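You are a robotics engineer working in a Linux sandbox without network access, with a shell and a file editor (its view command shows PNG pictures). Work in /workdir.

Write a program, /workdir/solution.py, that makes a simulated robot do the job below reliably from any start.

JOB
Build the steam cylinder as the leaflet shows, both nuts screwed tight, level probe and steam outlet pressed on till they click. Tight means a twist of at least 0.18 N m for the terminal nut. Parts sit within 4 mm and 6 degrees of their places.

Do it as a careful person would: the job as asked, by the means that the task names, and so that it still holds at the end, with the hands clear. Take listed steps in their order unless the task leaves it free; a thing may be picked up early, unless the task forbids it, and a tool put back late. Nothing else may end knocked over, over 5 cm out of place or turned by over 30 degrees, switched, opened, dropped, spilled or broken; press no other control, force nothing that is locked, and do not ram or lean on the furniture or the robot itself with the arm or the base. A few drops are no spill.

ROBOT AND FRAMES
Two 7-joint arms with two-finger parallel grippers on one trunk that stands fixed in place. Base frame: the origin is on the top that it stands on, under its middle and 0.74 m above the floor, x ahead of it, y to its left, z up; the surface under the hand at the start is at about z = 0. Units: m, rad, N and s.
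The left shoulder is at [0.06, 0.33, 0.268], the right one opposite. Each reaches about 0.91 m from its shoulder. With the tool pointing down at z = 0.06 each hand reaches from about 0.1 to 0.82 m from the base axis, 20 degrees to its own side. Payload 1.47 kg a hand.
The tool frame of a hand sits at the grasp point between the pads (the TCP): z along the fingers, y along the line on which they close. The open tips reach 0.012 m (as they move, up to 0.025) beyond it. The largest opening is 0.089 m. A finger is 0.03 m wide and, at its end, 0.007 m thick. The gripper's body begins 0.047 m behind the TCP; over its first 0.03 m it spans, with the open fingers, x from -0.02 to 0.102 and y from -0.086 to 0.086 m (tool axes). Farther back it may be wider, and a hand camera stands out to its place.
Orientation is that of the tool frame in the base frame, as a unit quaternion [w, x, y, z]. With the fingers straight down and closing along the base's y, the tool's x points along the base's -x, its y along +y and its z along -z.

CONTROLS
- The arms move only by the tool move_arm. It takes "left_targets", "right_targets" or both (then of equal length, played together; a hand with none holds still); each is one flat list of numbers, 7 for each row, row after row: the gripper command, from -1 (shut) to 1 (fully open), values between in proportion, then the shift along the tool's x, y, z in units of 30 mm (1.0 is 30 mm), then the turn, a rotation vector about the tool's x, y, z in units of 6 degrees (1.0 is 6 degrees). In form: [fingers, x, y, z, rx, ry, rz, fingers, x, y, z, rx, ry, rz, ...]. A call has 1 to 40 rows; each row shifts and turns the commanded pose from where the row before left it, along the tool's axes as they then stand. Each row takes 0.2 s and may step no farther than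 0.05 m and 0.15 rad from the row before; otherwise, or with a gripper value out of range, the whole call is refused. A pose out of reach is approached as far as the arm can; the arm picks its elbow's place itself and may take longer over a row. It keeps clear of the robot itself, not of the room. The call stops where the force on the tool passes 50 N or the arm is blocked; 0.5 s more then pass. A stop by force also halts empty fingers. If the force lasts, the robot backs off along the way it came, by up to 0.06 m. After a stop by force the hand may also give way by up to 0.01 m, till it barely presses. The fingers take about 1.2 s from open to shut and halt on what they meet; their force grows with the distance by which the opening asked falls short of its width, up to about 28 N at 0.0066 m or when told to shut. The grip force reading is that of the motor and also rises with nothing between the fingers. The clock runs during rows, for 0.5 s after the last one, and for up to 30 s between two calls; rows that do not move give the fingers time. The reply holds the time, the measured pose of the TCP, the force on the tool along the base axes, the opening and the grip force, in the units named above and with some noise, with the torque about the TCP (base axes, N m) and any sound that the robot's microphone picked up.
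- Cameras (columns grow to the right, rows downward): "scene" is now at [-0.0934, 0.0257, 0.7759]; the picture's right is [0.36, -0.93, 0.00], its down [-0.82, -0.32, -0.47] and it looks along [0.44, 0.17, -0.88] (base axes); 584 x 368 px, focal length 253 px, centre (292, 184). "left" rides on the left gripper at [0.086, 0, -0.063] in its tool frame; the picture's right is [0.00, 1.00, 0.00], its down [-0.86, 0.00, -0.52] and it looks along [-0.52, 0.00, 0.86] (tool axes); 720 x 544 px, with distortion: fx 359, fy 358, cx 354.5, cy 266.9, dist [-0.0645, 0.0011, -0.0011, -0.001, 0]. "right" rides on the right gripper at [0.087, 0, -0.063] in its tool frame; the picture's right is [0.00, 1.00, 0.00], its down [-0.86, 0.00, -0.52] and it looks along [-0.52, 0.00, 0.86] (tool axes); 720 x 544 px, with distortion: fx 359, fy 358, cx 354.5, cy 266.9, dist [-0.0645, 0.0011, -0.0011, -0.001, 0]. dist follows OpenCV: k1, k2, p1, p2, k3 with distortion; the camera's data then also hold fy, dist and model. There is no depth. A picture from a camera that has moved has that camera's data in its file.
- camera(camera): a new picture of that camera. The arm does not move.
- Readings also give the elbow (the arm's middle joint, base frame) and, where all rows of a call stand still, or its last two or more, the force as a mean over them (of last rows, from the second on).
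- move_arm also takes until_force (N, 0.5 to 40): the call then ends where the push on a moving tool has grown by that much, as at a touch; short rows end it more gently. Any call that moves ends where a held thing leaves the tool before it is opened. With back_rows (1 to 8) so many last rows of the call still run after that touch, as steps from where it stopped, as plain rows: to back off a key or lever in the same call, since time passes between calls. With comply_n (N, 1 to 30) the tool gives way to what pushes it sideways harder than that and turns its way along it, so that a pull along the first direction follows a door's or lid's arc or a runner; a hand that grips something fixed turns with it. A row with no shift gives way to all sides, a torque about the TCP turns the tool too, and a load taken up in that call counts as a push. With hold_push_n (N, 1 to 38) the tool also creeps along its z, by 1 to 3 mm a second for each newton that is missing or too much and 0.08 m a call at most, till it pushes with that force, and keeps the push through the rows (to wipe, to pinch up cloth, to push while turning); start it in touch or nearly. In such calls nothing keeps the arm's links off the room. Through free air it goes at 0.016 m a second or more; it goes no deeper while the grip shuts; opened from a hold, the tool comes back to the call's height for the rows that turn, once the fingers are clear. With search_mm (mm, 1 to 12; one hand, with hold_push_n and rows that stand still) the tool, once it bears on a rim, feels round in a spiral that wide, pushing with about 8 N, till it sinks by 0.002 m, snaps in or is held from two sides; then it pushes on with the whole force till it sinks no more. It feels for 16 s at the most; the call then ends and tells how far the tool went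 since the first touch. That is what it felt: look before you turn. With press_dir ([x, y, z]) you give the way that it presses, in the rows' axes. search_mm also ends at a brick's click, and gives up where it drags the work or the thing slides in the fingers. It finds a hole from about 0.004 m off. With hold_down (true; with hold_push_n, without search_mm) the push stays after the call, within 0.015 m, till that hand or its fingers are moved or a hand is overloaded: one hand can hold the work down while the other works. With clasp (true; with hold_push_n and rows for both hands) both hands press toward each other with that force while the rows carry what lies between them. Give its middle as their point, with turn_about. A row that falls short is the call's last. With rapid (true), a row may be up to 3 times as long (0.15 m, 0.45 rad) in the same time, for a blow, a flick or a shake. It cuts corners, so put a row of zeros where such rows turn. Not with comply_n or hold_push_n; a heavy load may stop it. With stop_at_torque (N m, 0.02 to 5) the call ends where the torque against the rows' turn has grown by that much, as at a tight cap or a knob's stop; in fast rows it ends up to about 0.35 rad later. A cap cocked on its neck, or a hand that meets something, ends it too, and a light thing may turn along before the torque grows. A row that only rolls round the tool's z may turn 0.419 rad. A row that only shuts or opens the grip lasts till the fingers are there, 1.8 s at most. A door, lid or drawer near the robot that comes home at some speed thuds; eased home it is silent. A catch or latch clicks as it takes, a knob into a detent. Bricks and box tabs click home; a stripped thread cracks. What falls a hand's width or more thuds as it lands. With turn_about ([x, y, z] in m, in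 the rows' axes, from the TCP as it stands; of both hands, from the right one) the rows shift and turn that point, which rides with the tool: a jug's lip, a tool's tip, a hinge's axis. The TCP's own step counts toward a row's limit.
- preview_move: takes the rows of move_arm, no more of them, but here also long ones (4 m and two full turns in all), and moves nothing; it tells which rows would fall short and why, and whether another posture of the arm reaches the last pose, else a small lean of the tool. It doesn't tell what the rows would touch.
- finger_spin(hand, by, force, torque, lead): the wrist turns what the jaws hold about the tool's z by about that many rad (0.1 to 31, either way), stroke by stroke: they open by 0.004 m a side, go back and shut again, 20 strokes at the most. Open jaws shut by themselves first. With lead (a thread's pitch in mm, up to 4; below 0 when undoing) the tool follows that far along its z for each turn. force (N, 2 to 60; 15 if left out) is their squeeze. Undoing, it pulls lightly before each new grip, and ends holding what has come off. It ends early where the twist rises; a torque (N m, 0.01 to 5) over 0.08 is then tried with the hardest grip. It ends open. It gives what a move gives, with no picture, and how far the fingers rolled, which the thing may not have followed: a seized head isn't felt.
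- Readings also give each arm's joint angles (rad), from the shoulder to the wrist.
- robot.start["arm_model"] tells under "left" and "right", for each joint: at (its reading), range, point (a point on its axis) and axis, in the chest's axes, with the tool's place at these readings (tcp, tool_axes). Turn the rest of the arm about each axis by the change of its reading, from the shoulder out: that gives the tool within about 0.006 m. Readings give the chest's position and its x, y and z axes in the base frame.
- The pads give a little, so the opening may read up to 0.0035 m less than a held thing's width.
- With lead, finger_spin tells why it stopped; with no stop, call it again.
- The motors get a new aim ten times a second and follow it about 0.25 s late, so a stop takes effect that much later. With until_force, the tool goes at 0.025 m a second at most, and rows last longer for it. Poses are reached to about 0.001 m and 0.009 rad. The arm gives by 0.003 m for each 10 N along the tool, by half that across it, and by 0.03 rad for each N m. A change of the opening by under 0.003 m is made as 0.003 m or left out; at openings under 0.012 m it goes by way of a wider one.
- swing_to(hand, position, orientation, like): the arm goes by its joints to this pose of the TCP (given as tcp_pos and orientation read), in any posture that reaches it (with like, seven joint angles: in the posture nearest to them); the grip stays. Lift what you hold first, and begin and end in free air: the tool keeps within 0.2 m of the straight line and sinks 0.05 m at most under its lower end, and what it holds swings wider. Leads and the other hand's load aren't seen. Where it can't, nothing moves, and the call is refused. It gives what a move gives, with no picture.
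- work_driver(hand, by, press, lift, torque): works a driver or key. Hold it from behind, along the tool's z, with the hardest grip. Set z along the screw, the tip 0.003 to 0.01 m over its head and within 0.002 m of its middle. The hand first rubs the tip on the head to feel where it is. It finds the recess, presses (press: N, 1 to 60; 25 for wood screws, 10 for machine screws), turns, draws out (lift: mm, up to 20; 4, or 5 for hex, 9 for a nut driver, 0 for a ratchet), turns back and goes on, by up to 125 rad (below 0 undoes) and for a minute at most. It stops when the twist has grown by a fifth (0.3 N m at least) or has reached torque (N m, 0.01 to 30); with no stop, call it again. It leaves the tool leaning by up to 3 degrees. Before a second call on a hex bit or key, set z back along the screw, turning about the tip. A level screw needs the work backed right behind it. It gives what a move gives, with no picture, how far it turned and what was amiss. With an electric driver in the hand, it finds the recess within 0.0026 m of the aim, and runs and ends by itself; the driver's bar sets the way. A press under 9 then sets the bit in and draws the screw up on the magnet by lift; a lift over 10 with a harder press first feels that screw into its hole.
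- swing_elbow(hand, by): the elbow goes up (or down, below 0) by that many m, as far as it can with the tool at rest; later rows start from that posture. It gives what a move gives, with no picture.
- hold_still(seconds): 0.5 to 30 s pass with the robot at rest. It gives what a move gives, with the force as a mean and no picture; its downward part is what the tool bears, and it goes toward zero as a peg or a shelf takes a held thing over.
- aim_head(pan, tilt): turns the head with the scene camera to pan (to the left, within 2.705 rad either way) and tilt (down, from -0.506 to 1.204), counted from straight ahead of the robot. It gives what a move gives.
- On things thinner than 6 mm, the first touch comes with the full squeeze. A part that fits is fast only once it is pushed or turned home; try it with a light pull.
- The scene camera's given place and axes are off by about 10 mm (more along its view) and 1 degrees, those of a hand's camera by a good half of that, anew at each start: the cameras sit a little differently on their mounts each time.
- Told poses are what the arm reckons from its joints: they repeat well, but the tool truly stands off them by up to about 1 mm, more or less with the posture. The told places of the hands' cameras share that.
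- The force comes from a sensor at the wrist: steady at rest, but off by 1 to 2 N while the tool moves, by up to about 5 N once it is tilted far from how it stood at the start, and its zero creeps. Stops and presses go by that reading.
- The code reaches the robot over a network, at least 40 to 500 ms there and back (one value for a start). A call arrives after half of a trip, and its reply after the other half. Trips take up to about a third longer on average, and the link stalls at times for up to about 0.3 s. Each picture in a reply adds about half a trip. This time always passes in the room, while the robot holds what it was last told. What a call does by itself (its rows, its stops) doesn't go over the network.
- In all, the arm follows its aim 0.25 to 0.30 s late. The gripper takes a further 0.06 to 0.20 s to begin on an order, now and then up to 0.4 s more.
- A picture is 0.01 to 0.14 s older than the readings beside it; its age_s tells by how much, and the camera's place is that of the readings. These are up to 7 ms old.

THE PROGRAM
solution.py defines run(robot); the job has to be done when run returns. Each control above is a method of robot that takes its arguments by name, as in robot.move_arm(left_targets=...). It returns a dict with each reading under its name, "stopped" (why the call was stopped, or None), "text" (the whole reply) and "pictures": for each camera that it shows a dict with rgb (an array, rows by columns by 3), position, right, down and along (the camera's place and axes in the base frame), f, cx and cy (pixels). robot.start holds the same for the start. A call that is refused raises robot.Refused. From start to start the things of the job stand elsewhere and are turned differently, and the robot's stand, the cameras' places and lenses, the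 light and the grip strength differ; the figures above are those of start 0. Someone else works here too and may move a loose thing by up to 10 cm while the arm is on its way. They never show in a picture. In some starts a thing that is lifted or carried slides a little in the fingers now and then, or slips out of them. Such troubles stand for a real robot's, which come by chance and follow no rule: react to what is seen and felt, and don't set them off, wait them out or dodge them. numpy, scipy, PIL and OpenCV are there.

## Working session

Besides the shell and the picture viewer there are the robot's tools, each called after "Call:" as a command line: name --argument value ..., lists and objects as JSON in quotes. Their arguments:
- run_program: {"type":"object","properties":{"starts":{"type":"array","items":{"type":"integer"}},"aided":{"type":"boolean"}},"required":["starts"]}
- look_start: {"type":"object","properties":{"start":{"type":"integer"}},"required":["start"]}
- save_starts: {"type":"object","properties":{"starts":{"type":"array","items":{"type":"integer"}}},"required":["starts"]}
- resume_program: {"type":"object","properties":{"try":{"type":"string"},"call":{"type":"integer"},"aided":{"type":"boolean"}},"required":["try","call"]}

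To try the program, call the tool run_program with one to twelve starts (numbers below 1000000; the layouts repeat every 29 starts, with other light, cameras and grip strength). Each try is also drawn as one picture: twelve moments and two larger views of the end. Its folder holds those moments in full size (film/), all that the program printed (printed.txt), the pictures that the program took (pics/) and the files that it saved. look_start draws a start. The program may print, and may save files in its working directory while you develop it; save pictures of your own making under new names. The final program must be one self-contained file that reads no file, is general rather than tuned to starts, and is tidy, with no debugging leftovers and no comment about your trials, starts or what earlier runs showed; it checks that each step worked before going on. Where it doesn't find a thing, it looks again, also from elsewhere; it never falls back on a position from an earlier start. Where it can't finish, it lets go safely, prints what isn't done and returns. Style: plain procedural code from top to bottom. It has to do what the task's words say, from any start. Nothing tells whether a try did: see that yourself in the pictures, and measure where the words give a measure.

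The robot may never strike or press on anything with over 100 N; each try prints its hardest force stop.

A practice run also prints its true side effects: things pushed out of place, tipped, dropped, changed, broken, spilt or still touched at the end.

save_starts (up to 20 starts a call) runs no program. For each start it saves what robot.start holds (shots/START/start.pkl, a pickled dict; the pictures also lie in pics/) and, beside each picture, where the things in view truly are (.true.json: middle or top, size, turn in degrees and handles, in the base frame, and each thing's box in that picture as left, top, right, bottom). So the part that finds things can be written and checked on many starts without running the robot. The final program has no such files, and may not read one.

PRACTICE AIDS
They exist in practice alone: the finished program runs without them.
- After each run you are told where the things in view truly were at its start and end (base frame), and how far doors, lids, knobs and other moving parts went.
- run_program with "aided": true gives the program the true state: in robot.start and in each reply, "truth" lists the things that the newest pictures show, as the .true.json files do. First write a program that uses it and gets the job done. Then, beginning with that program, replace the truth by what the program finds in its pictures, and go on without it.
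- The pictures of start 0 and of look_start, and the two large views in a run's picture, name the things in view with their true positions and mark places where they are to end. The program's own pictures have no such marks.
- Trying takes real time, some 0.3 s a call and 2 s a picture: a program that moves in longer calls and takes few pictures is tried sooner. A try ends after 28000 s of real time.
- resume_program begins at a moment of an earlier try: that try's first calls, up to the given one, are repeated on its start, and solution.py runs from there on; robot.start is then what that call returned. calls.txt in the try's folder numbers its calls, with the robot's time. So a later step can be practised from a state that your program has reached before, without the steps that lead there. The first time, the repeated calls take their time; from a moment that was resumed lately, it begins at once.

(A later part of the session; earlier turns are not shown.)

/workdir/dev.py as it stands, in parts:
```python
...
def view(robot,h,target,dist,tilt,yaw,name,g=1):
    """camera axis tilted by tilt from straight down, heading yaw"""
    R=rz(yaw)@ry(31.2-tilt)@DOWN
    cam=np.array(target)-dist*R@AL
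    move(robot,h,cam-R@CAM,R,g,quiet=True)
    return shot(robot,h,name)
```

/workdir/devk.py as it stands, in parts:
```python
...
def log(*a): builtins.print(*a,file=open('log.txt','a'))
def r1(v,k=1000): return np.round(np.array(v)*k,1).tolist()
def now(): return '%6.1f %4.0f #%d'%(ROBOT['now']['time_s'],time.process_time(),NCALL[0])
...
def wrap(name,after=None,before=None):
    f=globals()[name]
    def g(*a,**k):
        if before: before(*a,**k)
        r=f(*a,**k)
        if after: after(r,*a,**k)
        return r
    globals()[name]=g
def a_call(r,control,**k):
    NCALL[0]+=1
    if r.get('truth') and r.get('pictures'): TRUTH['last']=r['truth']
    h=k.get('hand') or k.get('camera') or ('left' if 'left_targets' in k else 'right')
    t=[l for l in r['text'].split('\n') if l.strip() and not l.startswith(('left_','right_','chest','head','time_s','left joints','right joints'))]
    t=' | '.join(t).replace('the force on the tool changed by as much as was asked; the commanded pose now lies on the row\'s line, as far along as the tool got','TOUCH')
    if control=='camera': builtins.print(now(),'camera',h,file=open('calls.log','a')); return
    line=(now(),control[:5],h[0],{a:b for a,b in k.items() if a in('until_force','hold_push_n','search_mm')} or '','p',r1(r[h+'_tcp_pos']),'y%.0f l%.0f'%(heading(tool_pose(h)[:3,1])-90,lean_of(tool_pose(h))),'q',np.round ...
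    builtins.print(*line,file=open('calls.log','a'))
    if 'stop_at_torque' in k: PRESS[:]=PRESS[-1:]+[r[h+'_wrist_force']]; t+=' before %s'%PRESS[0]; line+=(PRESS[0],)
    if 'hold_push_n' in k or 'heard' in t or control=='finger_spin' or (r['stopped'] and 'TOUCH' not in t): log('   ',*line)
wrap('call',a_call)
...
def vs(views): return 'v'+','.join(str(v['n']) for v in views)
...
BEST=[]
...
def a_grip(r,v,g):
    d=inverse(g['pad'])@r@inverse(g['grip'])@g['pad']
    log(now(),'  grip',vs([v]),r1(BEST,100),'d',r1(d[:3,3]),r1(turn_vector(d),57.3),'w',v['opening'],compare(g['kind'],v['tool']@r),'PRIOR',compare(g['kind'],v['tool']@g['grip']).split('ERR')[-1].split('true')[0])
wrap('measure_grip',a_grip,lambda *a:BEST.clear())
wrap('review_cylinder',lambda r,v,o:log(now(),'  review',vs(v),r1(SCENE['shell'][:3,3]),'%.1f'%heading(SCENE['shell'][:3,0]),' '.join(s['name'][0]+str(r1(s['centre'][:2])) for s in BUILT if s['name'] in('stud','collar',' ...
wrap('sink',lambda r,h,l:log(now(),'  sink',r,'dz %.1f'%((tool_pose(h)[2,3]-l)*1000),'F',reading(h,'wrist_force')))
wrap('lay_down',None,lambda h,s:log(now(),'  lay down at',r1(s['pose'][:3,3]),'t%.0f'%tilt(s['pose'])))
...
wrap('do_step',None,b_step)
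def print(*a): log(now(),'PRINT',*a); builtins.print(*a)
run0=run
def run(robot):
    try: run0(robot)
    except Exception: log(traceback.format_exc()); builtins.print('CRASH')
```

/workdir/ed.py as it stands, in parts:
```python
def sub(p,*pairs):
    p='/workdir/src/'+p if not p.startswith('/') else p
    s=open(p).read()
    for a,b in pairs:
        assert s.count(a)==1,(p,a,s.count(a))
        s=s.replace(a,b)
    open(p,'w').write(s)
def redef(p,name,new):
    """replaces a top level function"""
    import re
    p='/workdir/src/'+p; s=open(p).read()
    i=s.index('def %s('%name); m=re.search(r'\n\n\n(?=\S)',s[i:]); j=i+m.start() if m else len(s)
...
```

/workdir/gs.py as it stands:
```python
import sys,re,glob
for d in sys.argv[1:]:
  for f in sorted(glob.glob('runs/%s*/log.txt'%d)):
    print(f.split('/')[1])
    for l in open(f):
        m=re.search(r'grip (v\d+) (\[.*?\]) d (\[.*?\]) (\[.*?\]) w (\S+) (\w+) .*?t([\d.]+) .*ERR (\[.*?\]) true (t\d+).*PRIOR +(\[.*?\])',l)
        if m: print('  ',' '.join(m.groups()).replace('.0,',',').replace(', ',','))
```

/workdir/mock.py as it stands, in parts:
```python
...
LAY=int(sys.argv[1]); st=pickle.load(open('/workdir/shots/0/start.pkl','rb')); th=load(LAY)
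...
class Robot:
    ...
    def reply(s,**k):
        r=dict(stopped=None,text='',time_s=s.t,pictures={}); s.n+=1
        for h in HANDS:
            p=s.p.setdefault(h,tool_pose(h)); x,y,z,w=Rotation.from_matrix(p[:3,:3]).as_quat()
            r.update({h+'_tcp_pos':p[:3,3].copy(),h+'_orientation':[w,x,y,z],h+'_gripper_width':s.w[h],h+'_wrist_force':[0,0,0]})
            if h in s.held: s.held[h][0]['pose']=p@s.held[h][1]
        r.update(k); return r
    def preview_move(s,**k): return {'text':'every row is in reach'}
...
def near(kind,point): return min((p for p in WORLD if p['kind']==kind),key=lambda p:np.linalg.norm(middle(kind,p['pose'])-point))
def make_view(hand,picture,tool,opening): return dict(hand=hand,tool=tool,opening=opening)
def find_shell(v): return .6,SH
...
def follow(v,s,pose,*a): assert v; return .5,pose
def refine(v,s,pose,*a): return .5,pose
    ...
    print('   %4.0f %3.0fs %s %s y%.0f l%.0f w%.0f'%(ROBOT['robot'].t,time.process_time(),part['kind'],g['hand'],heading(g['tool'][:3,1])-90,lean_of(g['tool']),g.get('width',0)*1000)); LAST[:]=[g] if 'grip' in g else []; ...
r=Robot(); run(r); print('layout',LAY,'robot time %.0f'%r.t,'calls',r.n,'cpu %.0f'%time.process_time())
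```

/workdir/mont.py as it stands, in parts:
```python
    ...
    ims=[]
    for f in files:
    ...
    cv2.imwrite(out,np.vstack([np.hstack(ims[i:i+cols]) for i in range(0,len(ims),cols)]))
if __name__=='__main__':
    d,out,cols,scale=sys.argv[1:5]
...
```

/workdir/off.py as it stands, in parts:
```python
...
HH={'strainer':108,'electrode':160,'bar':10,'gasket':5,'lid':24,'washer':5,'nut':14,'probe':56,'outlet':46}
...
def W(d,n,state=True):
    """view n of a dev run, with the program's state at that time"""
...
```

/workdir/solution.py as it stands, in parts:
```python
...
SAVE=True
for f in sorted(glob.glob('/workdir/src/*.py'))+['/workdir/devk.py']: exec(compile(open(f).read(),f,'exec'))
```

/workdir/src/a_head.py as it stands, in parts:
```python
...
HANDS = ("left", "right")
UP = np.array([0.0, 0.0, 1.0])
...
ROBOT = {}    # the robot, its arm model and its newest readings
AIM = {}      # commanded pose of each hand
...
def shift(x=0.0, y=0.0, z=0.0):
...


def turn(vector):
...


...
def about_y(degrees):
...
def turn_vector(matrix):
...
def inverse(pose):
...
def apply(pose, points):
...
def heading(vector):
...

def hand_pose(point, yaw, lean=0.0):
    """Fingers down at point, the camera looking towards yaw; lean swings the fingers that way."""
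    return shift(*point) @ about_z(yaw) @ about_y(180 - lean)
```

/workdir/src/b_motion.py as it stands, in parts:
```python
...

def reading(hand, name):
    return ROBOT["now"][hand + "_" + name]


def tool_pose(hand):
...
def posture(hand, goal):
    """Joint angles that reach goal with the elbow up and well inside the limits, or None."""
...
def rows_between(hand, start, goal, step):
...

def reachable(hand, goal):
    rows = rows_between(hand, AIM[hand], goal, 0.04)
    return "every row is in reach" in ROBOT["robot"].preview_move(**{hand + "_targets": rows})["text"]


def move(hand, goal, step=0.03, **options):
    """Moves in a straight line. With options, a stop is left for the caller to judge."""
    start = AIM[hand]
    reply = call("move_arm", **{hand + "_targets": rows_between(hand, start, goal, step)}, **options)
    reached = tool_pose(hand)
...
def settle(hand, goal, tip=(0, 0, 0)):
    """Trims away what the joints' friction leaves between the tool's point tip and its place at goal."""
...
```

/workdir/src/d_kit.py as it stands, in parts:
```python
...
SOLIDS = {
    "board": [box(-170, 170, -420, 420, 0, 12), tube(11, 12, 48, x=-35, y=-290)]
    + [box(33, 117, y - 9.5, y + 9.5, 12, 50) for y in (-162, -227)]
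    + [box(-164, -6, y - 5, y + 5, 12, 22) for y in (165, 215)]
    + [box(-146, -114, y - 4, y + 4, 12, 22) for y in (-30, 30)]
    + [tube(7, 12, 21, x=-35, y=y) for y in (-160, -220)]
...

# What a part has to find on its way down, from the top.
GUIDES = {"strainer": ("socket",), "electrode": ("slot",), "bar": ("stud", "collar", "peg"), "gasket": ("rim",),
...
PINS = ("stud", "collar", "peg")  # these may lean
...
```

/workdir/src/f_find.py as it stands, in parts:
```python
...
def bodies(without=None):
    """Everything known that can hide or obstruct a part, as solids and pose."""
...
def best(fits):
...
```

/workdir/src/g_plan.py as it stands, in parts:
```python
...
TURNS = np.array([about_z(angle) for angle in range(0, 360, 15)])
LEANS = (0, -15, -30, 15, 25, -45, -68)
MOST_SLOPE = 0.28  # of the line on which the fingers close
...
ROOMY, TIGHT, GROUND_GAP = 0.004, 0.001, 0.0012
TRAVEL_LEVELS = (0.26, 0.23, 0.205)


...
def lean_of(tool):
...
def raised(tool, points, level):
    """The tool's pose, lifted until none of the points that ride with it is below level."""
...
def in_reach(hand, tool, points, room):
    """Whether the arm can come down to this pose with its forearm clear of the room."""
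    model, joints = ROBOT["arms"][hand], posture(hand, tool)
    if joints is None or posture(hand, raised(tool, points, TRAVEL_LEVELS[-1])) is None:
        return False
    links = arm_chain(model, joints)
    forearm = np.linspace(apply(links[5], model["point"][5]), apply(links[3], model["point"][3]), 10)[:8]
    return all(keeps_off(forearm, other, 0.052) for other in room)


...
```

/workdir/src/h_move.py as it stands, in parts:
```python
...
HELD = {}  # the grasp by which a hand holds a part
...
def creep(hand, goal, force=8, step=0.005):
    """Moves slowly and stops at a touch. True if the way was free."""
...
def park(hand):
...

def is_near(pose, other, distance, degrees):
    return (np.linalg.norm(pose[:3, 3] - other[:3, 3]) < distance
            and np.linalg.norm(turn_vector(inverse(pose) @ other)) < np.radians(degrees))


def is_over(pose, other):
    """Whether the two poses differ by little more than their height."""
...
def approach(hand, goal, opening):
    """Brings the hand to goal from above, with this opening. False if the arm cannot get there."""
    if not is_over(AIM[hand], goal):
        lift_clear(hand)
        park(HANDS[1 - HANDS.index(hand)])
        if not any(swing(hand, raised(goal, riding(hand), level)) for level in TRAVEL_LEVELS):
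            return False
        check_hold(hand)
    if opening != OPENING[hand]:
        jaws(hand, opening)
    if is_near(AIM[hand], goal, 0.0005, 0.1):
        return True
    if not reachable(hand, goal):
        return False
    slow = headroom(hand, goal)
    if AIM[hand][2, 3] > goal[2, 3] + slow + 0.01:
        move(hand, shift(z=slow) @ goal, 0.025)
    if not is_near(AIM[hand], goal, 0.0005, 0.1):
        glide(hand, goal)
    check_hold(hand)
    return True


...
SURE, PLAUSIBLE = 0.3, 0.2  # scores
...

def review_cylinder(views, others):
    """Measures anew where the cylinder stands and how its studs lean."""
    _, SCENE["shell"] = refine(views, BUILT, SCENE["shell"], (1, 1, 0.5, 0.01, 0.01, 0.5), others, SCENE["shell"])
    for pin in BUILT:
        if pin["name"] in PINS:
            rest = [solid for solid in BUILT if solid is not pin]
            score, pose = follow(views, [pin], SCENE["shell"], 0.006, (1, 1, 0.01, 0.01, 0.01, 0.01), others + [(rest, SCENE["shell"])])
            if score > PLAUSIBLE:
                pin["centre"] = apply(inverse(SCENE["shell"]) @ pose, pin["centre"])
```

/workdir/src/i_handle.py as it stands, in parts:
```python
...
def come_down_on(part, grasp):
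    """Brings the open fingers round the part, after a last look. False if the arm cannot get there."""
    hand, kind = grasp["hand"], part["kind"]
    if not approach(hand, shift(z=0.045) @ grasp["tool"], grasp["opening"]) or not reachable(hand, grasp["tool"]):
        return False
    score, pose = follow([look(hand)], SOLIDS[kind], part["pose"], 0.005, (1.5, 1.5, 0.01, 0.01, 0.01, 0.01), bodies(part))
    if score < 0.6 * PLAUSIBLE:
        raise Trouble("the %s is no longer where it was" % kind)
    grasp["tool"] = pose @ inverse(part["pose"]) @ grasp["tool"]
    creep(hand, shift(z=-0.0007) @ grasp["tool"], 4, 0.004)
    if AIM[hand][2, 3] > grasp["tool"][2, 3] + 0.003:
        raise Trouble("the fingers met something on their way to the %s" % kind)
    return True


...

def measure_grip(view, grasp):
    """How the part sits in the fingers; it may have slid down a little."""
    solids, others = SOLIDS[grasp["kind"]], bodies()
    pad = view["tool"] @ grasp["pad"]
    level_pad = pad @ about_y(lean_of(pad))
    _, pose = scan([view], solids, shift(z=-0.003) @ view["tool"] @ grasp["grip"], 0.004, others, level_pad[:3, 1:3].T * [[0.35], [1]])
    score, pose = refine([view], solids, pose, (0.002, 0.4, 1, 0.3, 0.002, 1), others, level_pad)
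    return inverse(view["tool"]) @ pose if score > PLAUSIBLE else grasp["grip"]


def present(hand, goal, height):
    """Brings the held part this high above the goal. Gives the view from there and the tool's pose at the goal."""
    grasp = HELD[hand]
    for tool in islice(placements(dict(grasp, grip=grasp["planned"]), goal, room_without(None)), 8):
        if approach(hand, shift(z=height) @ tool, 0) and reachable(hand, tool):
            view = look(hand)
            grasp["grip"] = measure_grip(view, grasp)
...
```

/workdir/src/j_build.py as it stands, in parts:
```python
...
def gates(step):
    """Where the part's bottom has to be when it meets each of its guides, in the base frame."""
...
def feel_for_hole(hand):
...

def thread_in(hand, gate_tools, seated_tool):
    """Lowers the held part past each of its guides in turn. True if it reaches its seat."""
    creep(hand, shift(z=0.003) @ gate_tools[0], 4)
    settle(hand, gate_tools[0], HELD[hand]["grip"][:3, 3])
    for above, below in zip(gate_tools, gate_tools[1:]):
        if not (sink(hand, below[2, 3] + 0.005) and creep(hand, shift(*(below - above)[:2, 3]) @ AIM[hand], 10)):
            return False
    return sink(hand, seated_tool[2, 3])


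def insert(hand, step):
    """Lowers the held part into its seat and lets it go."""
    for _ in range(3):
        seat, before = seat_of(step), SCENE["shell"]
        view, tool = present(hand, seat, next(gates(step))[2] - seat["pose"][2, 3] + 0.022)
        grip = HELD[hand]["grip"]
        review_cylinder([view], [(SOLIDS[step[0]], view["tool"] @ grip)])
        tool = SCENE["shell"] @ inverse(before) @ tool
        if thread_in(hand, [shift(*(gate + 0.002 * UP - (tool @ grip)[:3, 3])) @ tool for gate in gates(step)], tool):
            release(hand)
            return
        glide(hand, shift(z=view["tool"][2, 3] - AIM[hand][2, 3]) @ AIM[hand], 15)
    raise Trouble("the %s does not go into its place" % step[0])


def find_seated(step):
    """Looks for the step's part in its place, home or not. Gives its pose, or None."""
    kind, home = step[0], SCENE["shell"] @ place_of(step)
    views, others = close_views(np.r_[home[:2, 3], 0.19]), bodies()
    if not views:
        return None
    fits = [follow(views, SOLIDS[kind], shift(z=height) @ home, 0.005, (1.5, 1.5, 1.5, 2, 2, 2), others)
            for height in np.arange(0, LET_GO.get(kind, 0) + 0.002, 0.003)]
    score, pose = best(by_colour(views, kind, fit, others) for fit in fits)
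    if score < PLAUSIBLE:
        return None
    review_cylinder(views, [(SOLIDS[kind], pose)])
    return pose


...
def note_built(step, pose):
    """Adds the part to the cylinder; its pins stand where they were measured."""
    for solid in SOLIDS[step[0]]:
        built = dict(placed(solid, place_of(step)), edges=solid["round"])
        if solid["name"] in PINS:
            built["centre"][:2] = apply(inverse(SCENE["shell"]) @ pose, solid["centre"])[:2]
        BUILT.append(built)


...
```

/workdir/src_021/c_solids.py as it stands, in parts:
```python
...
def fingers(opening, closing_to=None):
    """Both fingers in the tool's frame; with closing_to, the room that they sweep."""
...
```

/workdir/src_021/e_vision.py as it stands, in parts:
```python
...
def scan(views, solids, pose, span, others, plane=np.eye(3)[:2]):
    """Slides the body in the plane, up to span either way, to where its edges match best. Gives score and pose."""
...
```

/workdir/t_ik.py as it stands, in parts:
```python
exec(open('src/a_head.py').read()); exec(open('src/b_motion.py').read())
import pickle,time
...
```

```bash
cd /workdir; grep -A5 "grip v114" runs/022_start69/log.txt | cut -c1-250; sed -n '526,534p' runs/022_start69/calls.log | cut -c1-200; grep -n "UNREACH" -B1 runs/022_start69/log.txt | grep grasp | cut -c1-120 | head -16;  sed -n '611,616p' runs/022_start69/calls.log | cut -c1-200; grep -n "swing" runs/022_start69/calls.txt | sed -n '/ 61[0-9]/p' | head -3 | cut -c1-250
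```

```text
 991.5   99 #526   grip v114 [55.0] d [-0.0, -1.0, 1.9] [-0.0, -0.0, 0.0] w 0.0253 nut [355.7, 132.0, 211.4] t0.1 h143 ERR [-0.3, 2.0, -0.6] true t0 y-83 PRIOR  [-0.9, 1.2, 1.3] 
 991.5  100 #526   review v114 [356.1, 81.0, 0.9] -0.1 p[0.4, -0.3] c[0.4, 51.8] s[3.5, 43.3] c[0.3, -48.3] s[-0.6, -49.5] [[0.355, 0.08, 0.081]]
 996.4  100 #529   sink True dz 5.4 F [0.8, 0.6, -0.9]
1007.1  100 #537   seated v115,116 0.06 None
1007.1  100 #537 PRINT Trying again: the nut does not sit in its place
1007.1  100 #537 STEP 8 nut
 991.5   99 #526 camera left
 993.5  100 #527 move_ l {'until_force': 4} p [359.9, 122.0, 219.3] y-217 l-0 q [34, -20, 1, 138, 0, 61, -2] F [1.0, 0.0, -0.9] w 0.0253 
 994.4  100 #528 move_ l  p [359.7, 122.8, 219.3] y-217 l-0 q [34, -20, 0, 138, 0, 61, -2] F [1.0, 0.0, -0.7] w 0.0253 
 996.4  100 #529 move_ l {'until_force': 7} p [360.3, 122.1, 209.4] y-217 l-0 q [34, -19, 1, 139, 0, 60, -2] F [0.8, 0.6, -0.9] w 0.0253 stopped in row 6 (left hand): TOUCH
 998.0  100 #530 move_ l  p [359.7, 123.0, 209.8] y-217 l-0 q [34, -19, 1, 140, 0, 60, -2] F [1.0, 0.1, -0.2] w 0.0325 
1000.0  100 #531 move_ l {'until_force': 15} p [359.3, 123.2, 239.3] y-217 l-0 q [34, -21, 1, 136, 0, 65, -2] F [1.0, 0.0, -0.3] w 0.0325 
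1001.2  100 #532 move_ l  p [359.3, 123.2, 285.8] y-217 l-0 q [34, -22, 1, 129, 0, 73, -2] F [1.1, 0.2, -0.3] w 0.0325 
1002.3  100 #533 swing l  p [356.2, 130.5, 309.9] y-225 l-0 q [35, -24, -1, 127, 0, 77, -11] F [1.2, 0.1, -0.5] w 0.0325 
1004.0  100 #534 move_ l  p [356.2, 130.4, 310.0] y-225 l-0 q [35, -24, -1, 127, 0, 77, -10] F [1.0, 0.1, -0.4] w 0.0887 
139-1172.7  169 #611   grasp left y-177 l0 [176.6, -273.4, 38.3] w 0.0256 open 0.0396 pad [0.0, 0.0, 23.2]
141-1209.5  169 #613   grasp left y-177 l0 [176.6, -273.4, 39.1] w 0.0256 open 0.0396 pad [0.0, 0.0, 24.0]
143-1209.5  169 #613   grasp left y-177 l0 [173.5, -273.6, 38.3] w 0.0256 open 0.0396 pad [0.0, 0.0, 21.6]
145-1209.5  169 #613   grasp left y-177 l0 [173.5, -273.6, 39.0] w 0.0256 open 0.0396 pad [0.0, 0.0, 22.3]
147-1209.5  170 #613   grasp left y-177 l0 [173.5, -273.6, 39.9] w 0.0256 open 0.0396 pad [0.0, 0.0, 23.2]
149-1209.5  170 #613   grasp left y-177 l0 [184.6, -272.9, 38.3] w 0.0256 open 0.0396 pad [-8.0, 0.0, 23.2]
151-1219.1  170 #615   grasp left y-177 l0 [179.2, -273.3, 38.3] w 0.0256 open 0.0396 pad [0.0, 0.0, 24.6]
153-1219.1  170 #615   grasp left y-177 l0 [179.2, -273.3, 38.4] w 0.0256 open 0.0396 pad [0.0, 0.0, 24.7]
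155-1219.1  170 #615   grasp left y-177 l0 [184.6, -272.9, 39.1] w 0.0256 open 0.0396 pad [-8.0, 0.0, 24.0]
157-1219.1  171 #615   grasp left y-177 l0 [181.5, -273.1, 38.3] w 0.0256 open 0.0396 pad [-8.0, 0.0, 21.6]
159-1219.1  172 #615   grasp left y-177 l0 [181.5, -273.1, 39.0] w 0.0256 open 0.0396 pad [-8.0, 0.0, 22.3]
161-1219.1  172 #615   grasp left y-177 l0 [181.5, -273.1, 39.9] w 0.0256 open 0.0396 pad [-8.0, 0.0, 23.2]
163-1219.1  172 #615   grasp left y-177 l0 [171.2, -273.7, 38.3] w 0.0256 open 0.0396 pad [8.0, 0.0, 24.6]
165-1219.1  172 #615   grasp left y-177 l0 [187.2, -272.8, 38.3] w 0.0256 open 0.0396 pad [-8.0, 0.0, 24.6]
167-1219.1  172 #615   grasp left y-177 l0 [171.2, -273.7, 38.4] w 0.0256 open 0.0396 pad [8.0, 0.0, 24.7]
178-1367.2  238 #680   grasp left y-176 l0 [176.5, -273.5, 38.3] w 0.0256 open 0.0396 pad [0.0, 0.0, 23.6]
1172.7  115 #611 camera right
1205.0  169 #612 move_ r  p [176.5, -231.9, 289.3] y-270 l-20 q [59, -53, 0, 147, -11, 104, 148] F [-0.8, -0.1, 0.0] w 0.0887 
1209.5  169 #613 swing r  p [299.6, -519.7, 330.0] y-180 l-0 q [-36, -34, -1, 131, -1, 83, -38] F [-0.7, -0.1, 0.3] w 0.0887 
1216.7  170 #614 swing l  p [185.5, -272.7, 285.0] y-177 l-0 q [78, 30, 0, 67, 0, 83, 81] F [1.1, 0.5, -0.3] w 0.0887 
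1219.1  170 #615 move_ l  p [184.4, -272.7, 285.0] y-177 l-0 q [78, 30, 0, 67, 0, 83, 82] F [1.4, 0.4, -0.2] w 0.0391 
1226.2  173 #616 swing l  p [356.0, 130.8, 309.9] y-225 l-0 q [33, -24, 1, 127, 0, 77, -11] F [1.3, 0.5, 0.0] w 0.0391 
428:428 614.1 s swing_to
431:431 618.9 s swing_to
```

```bash
cd /workdir; sed -n '/STEP 1/,/STEP 3/p' runs/022_start68/log.txt | cut -c1-230 | head -60
```

```text
 166.1   21 #81 STEP 1 electrode
 185.0   21 #90   identify v21,22 0.45 electrode [429.0, -82.6, 92.6] t1.6 h90 ERR [-1.0, -0.6, 0.6] true t1 y-90
 185.0   21 #90   grasp right y-180 l0 [429.2, -84.6, 162.2] w 0.0057 open 0.0197 pad [0.0, 0.0, 4.6]
 194.8   21 #96   follow v23 0.45 d [0.2, -0.2, 0.0] electrode [429.2, -82.8, 92.6] t1.6 h90 ERR [-0.8, -0.8, 0.6] true t1 y-90
 215.2   22 #104   grip v24 [48.0] d [0.0, 0.7, -0.1] [0.1, 0.0, -0.8] w 0.0056 electrode [354.9, 129.1, 156.4] t0.3 h91 ERR [-0.1, -0.9, 2.4] true t0 y-93 PRIOR  [-0.1, -0.3, 2.4] 
 215.2   22 #104   review v24 [354.1, 78.8, 0.3] -0.2 p[0.7, 0.7] [[0.355, 0.08, 0.081]]
 222.3   22 #107   sink True dz 1.8 F [-1.0, -0.2, 5.1]
 236.9   22 #115   review v25,26 [355.0, 79.4, 0.3] -0.1 p[0.6, 0.4] [[0.355, 0.08, 0.081]]
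 236.9   22 #115   seated v25,26 0.44 dz 0.9 electrode [355.1, 128.2, 104.9] t1.5 h91 ERR [0.1, 0.2, 0.9] true t1 y-90
 236.9   22 #115 STEP 2 electrode
 254.2   23 #124   identify v27,28 0.43 electrode [429.0, -147.6, 92.1] t1.9 h90 ERR [-1.0, -0.6, 0.1] true t1 y-90
 254.2   23 #124   grasp right y-180 l0 [429.1, -149.9, 161.7] w 0.0057 open 0.0197 pad [0.0, 0.0, 4.6]
 264.1   23 #130   follow v29 0.50 d [0.0, -0.1, 0.0] electrode [429.0, -147.6, 92.1] t1.9 h90 ERR [-1.0, -0.6, 0.1] true t1 y-90
 286.4   23 #138   grip v30 [35.0] d [0.0, 1.2, 0.1] [0.4, -0.0, -0.6] w 0.0056 electrode [355.6, 28.8, 156.9] t0.5 h91 ERR [2.6, -1.2, 24.9] true t0 y-94 PRIOR  [2.6, -0.4, 25.0] 
 286.4   23 #138   review v30 [354.1, 79.4, -0.2] -0.0 p[0.8, 0.2] c[0.4, 48.1] s[0.2, 47.5] [[0.355, 0.08, 0.081]]
     312.1   23 #144 move_ r {'hold_push_n': 8, 'search_mm': 4} p [351.9, 30.3, 197.5] y-181 l-0 q [35, 1, 17, 121, -1, 58, 52] F [1.4, 0.6, 7.6] w 0.0056 the right tool went since the first touch: [-0.0034, 0.0003, -0.0005]
 313.6   23 #145   sink False dz 23.9 F [0.1, 0.4, 1.0]
 317.1   24 #148   grip v31 [37.0] d [0.0, -0.0, -0.4] [0.6, -0.0, 0.4] w 0.0056 electrode [354.0, 30.3, 155.7] t1.0 h90 ERR [1.0, 0.3, 22.7] true t1 y-90 PRIOR  [1.0, -0.4, 22.3] 
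 317.1   24 #148   review v31 [353.9, 79.4, 0.0] -0.1 p[0.8, 0.2] c[0.4, 48.1] s[-0.3, 48.2] [[0.355, 0.08, 0.081]]
     340.6   24 #152 move_ r {'hold_push_n': 8, 'search_mm': 4} p [356.2, 29.6, 195.6] y-182 l-0 q [34, 1, 17, 121, -1, 58, 54] F [2.0, 1.5, 7.2] w 0.0056 the right tool went since the first touch: [-0.0001, -0.0011, -0.001]
 342.2   24 #153   sink False dz 22.3 F [-0.5, 0.4, 1.0]
 345.7   24 #156   grip v32 [35.0] d [-0.0, 0.3, 3.6] [-0.3, 0.0, 0.7] w 0.0056 electrode [353.9, 30.5, 152.5] t1.0 h89 ERR [2.9, -0.5, 18.5] true t0 y-89 PRIOR  [2.9, 0.1, 22.2] 
 345.7   24 #156   review v32 [353.6, 79.1, -0.1] -0.0 p[0.8, 0.3] c[0.4, 48.2] s[-0.4, 48.2] [[0.355, 0.08, 0.081]]
     370.4   24 #161 move_ r {'hold_push_n': 8, 'search_mm': 4} p [356.7, 27.2, 194.4] y-180 l-0 q [33, 1, 17, 122, -1, 57, 51] F [1.3, 1.4, 7.1] w 0.0056 the right tool went since the first touch: [0.0018, -0.0034, -0.0013]
 371.9   24 #162   sink False dz 17.7 F [-0.5, 1.1, 1.3]
 374.2   24 #163 PRINT Trying again: the electrode does not go into its place
 374.2   24 #163 STEP 2 electrode
 405.5   25 #177   seated v33,34 0.13 None
 436.7   26 #194   identify v39,40 0.44 electrode [425.0, -147.9, 91.9] t2.3 h90 ERR [-1.0, -0.9, -0.1] true t2 y-90
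 436.7   37 #194 stock 10 of 10 e[425, -149] t2 l[440, 269] t0 g[270, 270] t0 b[224, 79] t0 o[131, -128] t101 p[215, -311] t90 w[319, -81] t0 w[319, -141] t0 n[306, -38] t0 n[278, -236] t0
 462.2   38 #202   identify v41,42 0.46 electrode [425.0, -148.0, 92.1] t2.2 h90 ERR [-1.0, -1.0, 0.1] true t2 y-90
 462.2   38 #202   grasp right y-180 l0 [425.1, -150.6, 161.6] w 0.0057 open 0.0197 pad [0.0, 0.0, 4.6]
 471.9   38 #208   follow v43 0.52 d [-0.1, 0.1, 0.0] electrode [424.9, -147.9, 92.1] t2.2 h90 ERR [-1.1, -0.9, 0.1] true t2 y-90
 494.0   39 #216   grip v44 [50.0] d [0.0, 0.9, -2.5] [0.1, 0.0, -0.4] w 0.0056 electrode [353.7, 28.2, 157.4] t0.1 h90 ERR [-1.3, -0.8, 2.4] true t0 y-90 PRIOR  [-1.3, -0.0, -0.1] 
 494.0   39 #216   review v44 [353.6, 79.2, 0.1] -0.1 p[0.8, 0.3] c[0.5, 48.1] s[-0.5, 48.2] [[0.355, 0.08, 0.081]]
 500.3   39 #218   sink True dz 2.5 F [-0.1, 0.8, 1.0]
 514.5   39 #226   review v45,46 [354.7, 79.2, -0.1] -0.2 p[0.7, 0.4] c[0.3, 48.1] s[0.2, 47.1] [[0.355, 0.08, 0.081]]
 514.5   39 #226   seated v45,46 0.42 dz 0.5 electrode [354.5, 29.8, 104.5] t0.9 h90 ERR [-0.5, -1.2, 0.5] true t0 y-90
 514.5   39 #226 STEP 3 bar
```

```bash
cd /workdir; sed -n '130,138p' runs/022_start68/calls.log | cut -c1-170 | sed 's/q \[[^]]*\]//'; python3 - <<'EOF'
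from off import *
ims=[]
for n in (24,30):
    v=W('022.68',n); g=HELD['right']
    im=v['lens']['rgb'][:,:,::-1].copy()
    ims.append(cv2.resize(im[200:544,200:520],None,fx=2,fy=2,interpolation=cv2.INTER_CUBIC))
cv2.imwrite('/tmp/e.png',np.hstack(ims))
EOF
python3 gs.py 022 | awk '{print $1,$2,$(NF-5),$(NF-4),$(NF-3),$(NF-2),$(NF-1),$NF}' | cut -c1-110
```

```text
 264.1   23 #130 camera right
 268.2   23 #131 move_ r {'until_force': 4} p [429.0, -149.8, 160.5] y-180 l-0  F [-0.3, 0.6, 0.6] w 0.0196 
 269.8   23 #132 move_ r  p [429.3, -149.7, 161.5] y-180 l-0  F [-0.3, 0.8, 0.5] w 0.0056 
 274.4   23 #133 move_ r {'until_force': 15} p [428.6, -149.2, 236.5] y-180 l-0  F [-0.1, 0.7, -0.5] w 0.0056 
 276.5   23 #134 move_ r  p [429.7, -148.6, 409.9] y-180 l0  F [-0.3, 0.4, -0.7] w 0.0056 
 278.9   23 #135 swing r  p [355.2, 28.8, 409.8] y-180 l-0  F [0.0, 0.6, -1.1] w 0.0056 
 281.7   23 #136 move_ r  p [355.5, 29.8, 315.2] y-180 l-0  F [0.1, 0.5, -1.1] w 0.0056 
 286.4   23 #137 move_ r {'until_force': 8} p [355.6, 29.5, 226.4] y-180 l-0  F [-0.1, 1.0, 0.2] w 0.0056 
 286.4   23 #138 camera rightawk: cmd. line:1: (FILENAME=- FNR=1) fatal: attempt to access field -4
```

View /tmp/e.png

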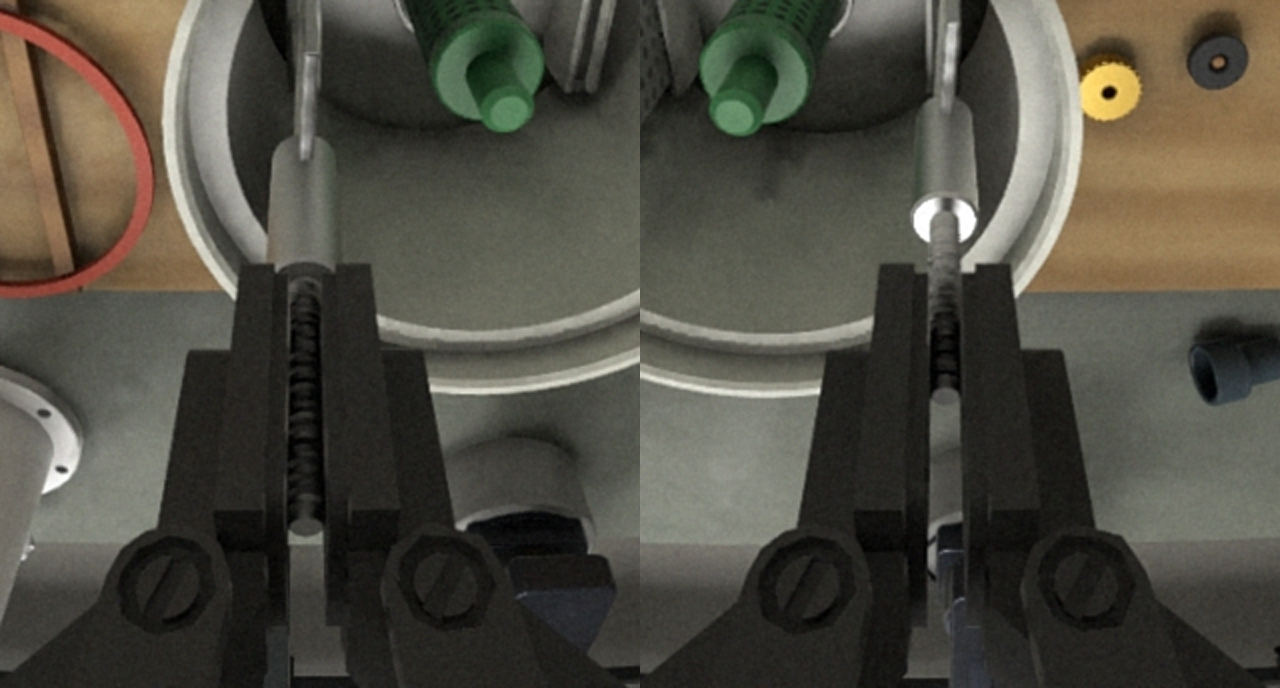

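```bash
cd /workdir; sed -n '60,100p' off.py; cat > t14.py <<'EOF'
from off import *
import re
def grips(pref):
    for d in sorted(glob.glob('runs/%s*'%pref)):
        for l in open(d+'/log.txt'):
            m=re.search(r' grip v(\d+) ',l)
            if m: yield d[5:].replace('_start','.'),int(m.group(1))
def mg(view,grasp):
    solids, others = SOLIDS[grasp["kind"]], bodies()
    pad = view["tool"] @ grasp["pad"]
    level_pad = pad @ about_y(lean_of(pad))
    fits=[]
    for slide in np.arange(0,0.031 if grasp['kind']=='electrode' else .016,0.003):
        _, pose = scan([view], solids, shift(z=-slide) @ view["tool"] @ grasp["grip"], 0.002, others, level_pad[:3, 1:3].T * [[0.7], [.7]])
        fits.append(refine([view], solids, pose, (0.002, 0.4, 1, 0.3, 0.002, 1), others, level_pad))
    return fits
if __name__=='__main__':
  for pref in sys.argv[2:]:
    for r,n in grips(pref):
        v=W(r,n); g=HELD[v['hand']]; k=g['kind']
        if not re.search(sys.argv[1],k): continue
        c=lambda p: apply(p,[0,0,HH[k]/2000])
        prior=v['tool']@g['grip']
        t=min([t for t in v['truth'] if k in t['name']],key=lambda t:np.linalg.norm(c(prior)-t['centre']))
        fits=mg(v,g); b=best(fits)
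        print(r,n,k[:4],'slid %.1f'%((c(prior)[2]-t['centre'][2])*1000),'err %.1f'%((c(b[1])[2]-t['centre'][2])*1000),' '.join('%.0f:%.0f'%((prior-p)[2,3]*1000,s*100) for s,p in fits))
EOF
python3 t14.py electrode 021 022
```

```text
    else: dy=0
    bad=np.linalg.norm(e)>2.5 or abs(tilt(pose)-t['tilt'])>5 or abs(dy)>4
    return '%s e%s tilt %.0f/%d dyaw %.1f'%(kind,e.round(1).tolist(),tilt(pose),t['tilt'],dy),bad
ALLK=['lid','gasket','bar','strainer','electrode','electrode','outlet','probe','washer','washer','nut','nut']
def STATE(d):
    m,w,sc,lo=pickle.load(open('/workdir/st%s.pkl'%d[-2:],'rb')); MOUNT.update(m); WHITE.update(w); SCENE.update(sc); BUILT[:]=SOLIDS['shell']; LOOSE[:]=lo
def W(d,n,state=True):
    """view n of a dev run, with the program's state at that time"""
    if not d.startswith('/') and not d.startswith('runs'): d=glob.glob('/workdir/runs/%s_start%s'%tuple(d.split('.')))[0]
    p=pickle.load(open('%s/v%03d.pkl'%(d,n),'rb')); v=make_view(p['hand'],p['pic'],p['tool'],p['w']); v['truth']=p['truth']; v['n']=n
    if state:
        m,w,sc,b,lo,he=p['state']; MOUNT.update(m); WHITE.update(w); SCENE.update(sc); BUILT[:]=b; LOOSE[:]=lo; HELD.clear(); HELD.update(he)
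    return v
def label(im,t): cv2.putText(im,str(t),(3,14),0,.5,(0,255,255),1); return im
021.0 30 elec slid 1.0 err 0.6 -1:47 0:48 4:44 10:39 11:39 14:37 17:34 21:34 26:35 29:36 29:36
021.0 36 elec slid 0.4 err -1.8 -1:36 2:43 3:42 8:40 12:37 16:39 17:37 21:38 23:26 25:25 29:27
021.2 26 elec slid 0.4 err -1.3 -2:39 2:43 4:41 7:38 11:37 14:37 17:36 20:34 22:28 28:27 29:26
021.2 27 elec slid 3.8 err 1.7 2:42 2:42 4:41 7:41 11:36 14:36 17:35 19:34 23:36 26:36 28:33
021.2 33 elec slid -0.4 err 0.3 -1:48 0:48 3:46 7:43 11:40 14:39 16:38 19:36 24:34 28:24 30:22
021.6 22 elec slid 0.4 err -0.7 -2:40 1:41 3:39 8:35 11:34 16:32 16:38 19:36 22:22 26:21 29:23
021.6 28 elec slid 0.4 err 0.1 -3:48 0:49 3:46 10:42 10:35 14:33 17:32 19:30 22:26 25:25 28:28
021.6 29 elec slid 1.7 err 0.8 1:44 3:44 6:43 8:42 10:40 16:36 17:35 21:40 22:39 26:33 29:33
021.9 22 elec slid 3.5 err 2.2 1:41 1:41 3:40 7:37 14:32 14:35 17:34 20:33 23:32 26:29 28:29
021.9 28 elec slid 0.6 err -0.2 1:50 1:50 5:46 9:41 12:38 14:38 17:36 20:35 24:32 25:32 30:30
022.59 28 elec slid 0.3 err -1.3 -1:35 2:37 3:36 9:35 10:35 13:35 16:34 19:32 23:31 26:24 29:22
022.59 34 elec slid 1.1 err 2.8 -2:37 2:36 4:25 7:26 10:24 14:31 18:25 21:24 23:25 29:23 29:24
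022.62 24 elec slid -0.3 err -1.4 -2:46 1:47 7:42 8:41 10:39 15:36 18:35 19:32 22:24 27:29 29:29
022.62 30 elec slid 1.1 err -8.8 -1:32 1:33 5:33 10:33 11:32 14:32 17:30 20:28 23:19 25:20 28:16
022.65 45 elec slid -0.8 err 0.1 -1:42 2:42 3:41 8:37 11:35 14:35 16:33 20:32 23:26 26:24 29:22
022.65 51 elec slid -0.3 err -2.0 -0:37 2:38 3:37 7:35 12:32 13:31 16:30 20:29 22:29 25:24 28:23
022.68 24 elec slid 2.4 err 2.5 -0:43 1:43 4:40 8:37 11:40 14:39 19:37 20:33 23:31 26:31 30:24
022.68 30 elec slid 25.0 err 5.1 0:35 1:34 6:33 10:32 11:32 18:36 20:45 20:45 20:38 26:35 28:29
022.68 31 elec slid 22.3 err 0.2 1:36 3:37 4:37 7:50 14:34 17:36 19:37 20:39 22:51 25:47 28:44
022.68 32 elec slid 22.2 err 4.8 1:35 2:36 7:35 10:35 15:38 15:39 17:41 18:40 22:35 26:32 32:29
022.68 44 elec slid -0.1 err 2.2 -2:54 1:54 4:51 8:47 11:46 15:44 16:41 20:38 23:35 28:33 28:33
022.69 24 elec slid -0.2 err -1.0 -1:53 1:55 5:50 9:48 14:44 14:44 16:43 21:36 22:41 25:33 29:30
022.69 30 elec slid 3.2 err -1.3 1:52 4:50 4:52 10:45 11:43 14:42 17:43 20:43 22:41 26:36 28:37
022.74 24 elec slid 0.6 err 0.8 -2:43 -0:44 3:40 9:36 12:35 14:35 17:35 21:33 23:23 26:20 29:21
022.74 30 elec slid 0.9 err -0.3 1:46 2:46 6:44 10:42 12:41 14:40 17:38 19:31 22:30 26:21 30:17
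```

```bash
cd /workdir; python3 t14.py "str|bar|gas|lid|was|nut|pro|out" 021 022 | awk '{ if ($7>1.7 || $7<-1.7 || $5>1.8) print; else n++ } END {print n" fine"}'
```

```text
021.0 82 wash slid -0.3 err -2.7 -1:26 2:27 4:15 9:13 10:14 15:11
021.2 20 stra slid 2.3 err 0.2 2:34 2:35 8:31 8:31 9:31 12:29
021.2 43 bar slid 3.3 err 0.3 3:36 3:36 3:36 6:21 10:10 13:14
021.6 35 bar slid 2.8 err 1.3 -1:22 2:23 4:17 9:11 11:12 15:9
022.59 40 bar slid -0.1 err -3.0 3:23 3:23 3:23 8:22 8:22 14:20
022.62 92 nut slid 0.1 err -1.8 2:31 2:32 4:13 11:11 11:12 12:11
022.69 68 gask slid 0.6 err -6.9 -0:17 3:19 5:18 8:24 15:20 15:20
022.69 96 lid slid 5.3 err 0.1 3:15 5:25 5:25 8:19 9:16 15:11
022.69 186 nut slid 2.2 err 4.3 -2:25 1:12 8:8 10:12 10:12 12:12
022.74 58 wash slid 0.2 err -2.9 -1:29 3:30 3:29 6:7 11:8 13:7
81 fine
```

```bash
cd /workdir; cat > /tmp/e3.py <<'EOF'
import sys; sys.path.insert(0,'/workdir')
from ed import *
redef('i_handle.py','measure_grip','''
def measure_grip(view, grasp):
    """How the part sits in the fingers; it may have slid down. An electrode, seen edge on, does not show how far."""
    solids, others = SOLIDS[grasp["kind"]], bodies()
    pad = view["tool"] @ grasp["pad"]
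    level_pad = pad @ about_y(lean_of(pad))
    slides, spread = ((0,), 0.01) if grasp["kind"] == "electrode" else (np.arange(0, 0.016, 0.003), 1)
    fits = []
    for slide in slides:
        pose = shift(z=-slide) @ view["tool"] @ grasp["planned"]
        _, pose = scan([view], solids, pose, 0.0015, others, level_pad[:3, 1:3].T * [[1], [spread]])
        score, pose = refine([view], solids, pose, (0.002, 0.4, spread, 0.3, 0.002, 1.5), others, level_pad)
        fits.append((score - 4 * slide, pose))
    score, pose = best(fits)
    return inverse(view["tool"]) @ pose if score > PLAUSIBLE else grasp["planned"]
''')
redef('j_build.py','sink','''
def sink(hand, gate, level):
    """Lowers the tool from a gate's level to this one, feeling for the way in where the part catches. True if it gets in."""
    inside = max(gate - 0.0075, level + 0.003)
    for second_go in (False, True):
        if second_go:
            feel_for_hole(hand)
        creep(hand, shift(z=min(0, level - 0.002 - AIM[hand][2, 3])) @ AIM[hand], 7, 0.003)
        if tool_pose(hand)[2, 3] < (inside if second_go else min(inside, level + 0.005)):
            return True
    return False
''')
redef('j_build.py','thread_in','''
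def thread_in(hand, gate_tools, seated_tool):
    """Lowers the held part past each of its guides in turn. True if it reaches its seat."""
    creep(hand, shift(z=0.005) @ gate_tools[0], 4)
    settle(hand, gate_tools[0], HELD[hand]["grip"][:3, 3])
    for above, below in zip(gate_tools, gate_tools[1:]):
        if not (sink(hand, above[2, 3], below[2, 3] + 0.006) and creep(hand, shift(*(below - above)[:2, 3]) @ AIM[hand], 10)):
            return False
    return sink(hand, gate_tools[-1][2, 3], seated_tool[2, 3])
''')
sub('j_build.py',("shift(*(gate + 0.002 * UP - (tool @ grip)[:3, 3]))","shift(*(gate - (tool @ grip)[:3, 3]))"),
 ('''next(gates(step))[2] - seat["pose"][2, 3] + 0.022)''','''next(gates(step))[2] - seat["pose"][2, 3] + HOVER.get(step[0], 0.022))'''),
 ('''    if score < PLAUSIBLE:
        return None
    review_cylinder(views, [(SOLIDS[kind], pose)])
    return pose''','''    others = [(SOLIDS[kind], pose)] if score > PLAUSIBLE else []
    review_cylinder(views, others)
    review_pins(views, others)
    return pose if score > PLAUSIBLE else None'''),
 ('''    """Adds the part to the cylinder; its pins stand where they were measured."""
''','''    """Adds the part to the cylinder. Its pins stand where they were measured, until the lid holds them."""
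    for pin in BUILT:
        if step[0] == "lid" and pin["name"] in PINS:
            pin.update(centre=np.r_[np.round(pin["centre"][:2] / 0.05) * 0.05, pin["centre"][2]], held=True)
'''))
redef('h_move.py','review_cylinder','''
def review_cylinder(views, others):
    """Measures anew where the cylinder stands."""
    _, SCENE["shell"] = refine(views, BUILT, SCENE["shell"], (1, 1, 0.5, 0.01, 0.01, 0.5), others, SCENE["shell"])


def review_pins(views, others):
    """Measures anew how the pins in the cylinder lean."""
    for pin in BUILT:
        if pin["name"] in PINS and not pin.get("held"):
            rest = [solid for solid in BUILT if solid is not pin]
            score, pose = follow(views, [pin], SCENE["shell"], 0.006, (1, 1, 0.01, 0.01, 0.01, 0.01), others + [(rest, SCENE["shell"])])
            if score > PLAUSIBLE:
                pin["centre"] = apply(inverse(SCENE["shell"]) @ pose, pin["centre"])
''')
sub('d_kit.py',("# What a part has to find",'# How high above its first guide a part is held for a last look, where it can slide far in the fingers.\nHOVER = {"electrode": 0.036}\n\n# What a part has to find'))
# reach
sub('g_plan.py',('''    if joints is None or posture(hand, raised(tool, points, TRAVEL_LEVELS[-1])) is None:
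        return False''','''    if joints is None or posture(hand, raised(tool, points, TRAVEL_LEVELS[-1])) is None:
        return False
    if any(hand == refused[0] and is_near(tool, refused[1], 0.05, 12) for refused in OUT_OF_REACH):
        return False
    if np.linalg.norm(tool[:2, 3] - ROBOT["arms"][other_hand(hand)]["point"][0][:2]) < 0.17:
        return False'''),
 ("TRAVEL_LEVELS = (0.26, 0.23, 0.205)","TRAVEL_LEVELS = (0.26, 0.23, 0.205)\nOUT_OF_REACH = []  # hand and pose of the grasps that the robot could not take"))
sub('h_move.py',('''def is_near(pose, other, distance, degrees):
    return (np.linalg.norm(pose[:3, 3] - other[:3, 3]) < distance
            and np.linalg.norm(turn_vector(inverse(pose) @ other)) < np.radians(degrees))


''',''),("park(HANDS[1 - HANDS.index(hand)])","park(other_hand(hand))"))
sub('a_head.py',('''def hand_pose(''','''def is_near(pose, other, distance, degrees):
    return (np.linalg.norm(pose[:3, 3] - other[:3, 3]) < distance
            and np.linalg.norm(turn_vector(inverse(pose) @ other)) < np.radians(degrees))


def hand_pose('''))
sub('b_motion.py',('''def reading(hand, name):''','''def other_hand(hand):
    return HANDS[1 - HANDS.index(hand)]


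def reading(hand, name):'''))
sub('i_handle.py',('''or not reachable(hand, grasp["tool"]):
        return False''','''or not reachable(hand, grasp["tool"]):
        OUT_OF_REACH.append((hand, grasp["tool"]))
        return False'''))
sub('g_plan.py',("LEANS = (0, -15, -30, 15, 25, -45, -68)","LEANS = (0, -15, -30, 15, 25, 33, -45, -68)"))
sub('/workdir/devk.py',("lambda r,h,l:log(now(),'  sink'","lambda r,h,g,l:log(now(),'  sink'"),
 ("wrap('review_cylinder',lambda r,v,o:log(now(),'  review',vs(v),r1(SCENE['shell'][:3,3]),'%.1f'%heading(SCENE['shell'][:3,0]),' '.join(s['name'][0]+str(r1(s['centre'][:2])) for s in BUILT if s['name'] in('stud','collar','peg')),",
  "wrap('review_cylinder',lambda r,v,o:log(now(),'  review',vs(v),r1(SCENE['shell'][:3,3]),'%.1f'%heading(SCENE['shell'][:3,0]),' '.join(s['name'][0]+str(r1(s['centre'][:2])) for s in BUILT if s['name'] in PINS and not s.get('held')),"),
 ("r1(BEST,100)","max(BEST)"),("r@inverse(g['grip'])@g['pad']","r@inverse(g['planned'])@g['pad']"),
 ("def print(*a)","""def reachable(hand, goal):
    t=ROBOT["robot"].preview_move(**{hand + "_targets": rows_between(hand, AIM[hand], goal, 0.04)})["text"]
    if "every row is in reach" not in t: log(now(),'  PREVIEW',hand,r1(goal[:3,3]),'y%.0f l%.0f'%(heading(goal[:3,1])-90,lean_of(goal)),t[:300].replace('\\n',' '))
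    return "every row is in reach" in t
wrap('swing',lambda r,h,g:r or log(now(),'  NOSWING',h,r1(g[:3,3]),'y%.0f l%.0f'%(heading(g[:3,1])-90,lean_of(g))))
PICKT=[0,None]
wrap('pick',lambda r,p,g:PICKT.__setitem__(slice(0,2),[ROBOT['now']['time_s'],g]))
def print(*a)"""),
 ("    if 'hold_push_n' in k or","    if 'left the tool' in t: log(now(),'  DROP',PICKT[1]['kind'],'%.1f s after pick at'%(r['time_s']-PICKT[0]),r1(PICKT[1]['tool'][:3,3]),'now',r1(r[h+'_tcp_pos']),control,'thud' in t); return\n    if 'hold_push_n' in k or"))
sub('/workdir/mock.py',("r=Robot(); run(r);","SAVE=False; os.makedirs('/tmp/mk%d'%LAY,exist_ok=True); os.chdir('/tmp/mk%d'%LAY); open('log.txt','w'); open('calls.log','w')\nif len(sys.argv)>2:\n    mg0=measure_grip\n    def measure_grip(v,g): BEST.append(0); return mg0(v,g)\n    exec(open('/workdir/devk.py').read())\nr=Robot(); run(r);"),
 ("h+'_wrist_force':[0,0,0]}","h+'_wrist_force':[0,0,0],h+'_joint angles':[0]*7}"),("def make_view(hand,picture,tool,opening): return dict(hand=hand,","def make_view(hand,picture,tool,opening): return dict(lens=None,hand=hand,"))
EOF
python3 /tmp/e3.py; python3 mock.py 11 dev | tail -22; tail -5 /tmp/mk11/log.txt | cut -c1-200
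```

```text
     73   1s strainer right y-165 l0 w13
    122   1s electrode right y-180 l0 w6
    178   2s electrode right y-180 l0 w6
    235   5s bar right y-90 l-30 w26
    282   5s bar right y-90 l0 w26
    334   6s gasket left y-255 l0 w8
    380   7s lid left y-195 l0 w24
    434   7s washer right y-150 l0 w24
    487   8s washer right y-150 l0 w24
    535   8s nut left y-255 l0 w26
    571   9s nut left y-139 l0 w0
    754  59s nut right y-180 l33 w26
    798  60s nut right y45 l-68 w26
    842  60s nut right y-172 l0 w26
    879  60s nut left y-150 l0 w0
   1061  63s probe left y-255 l0 w16
   1113  64s probe right y45 l-68 w16
   1188  69s outlet left y-127 l0 w23
   1237  70s outlet right y45 l-68 w23
The steam cylinder is built.
layout 11 robot time 1301 calls 620 cpu 70
    1288.1   70 #611 move_ l  p [355.0, 80.0, 185.5] y-225 l0 q [0, 0, 0, 0, 0, 0, 0] F [0, 0, 0] w 0 heard: snap [0, 0, 0]
1298.2   70 #619   review v115,116 [355.0, 80.0, 0.0] 0.0  []
1298.2   70 #619   seated v115,116 0.50 dz 0.0 outlet [355.0, 80.0, 173.0] t0.0 h0
1300.7   70 #620 PRINT The steam cylinder is built.
1300.7   70 #620 PRINT layout 11 robot time 1301 calls 620 cpu 70
```

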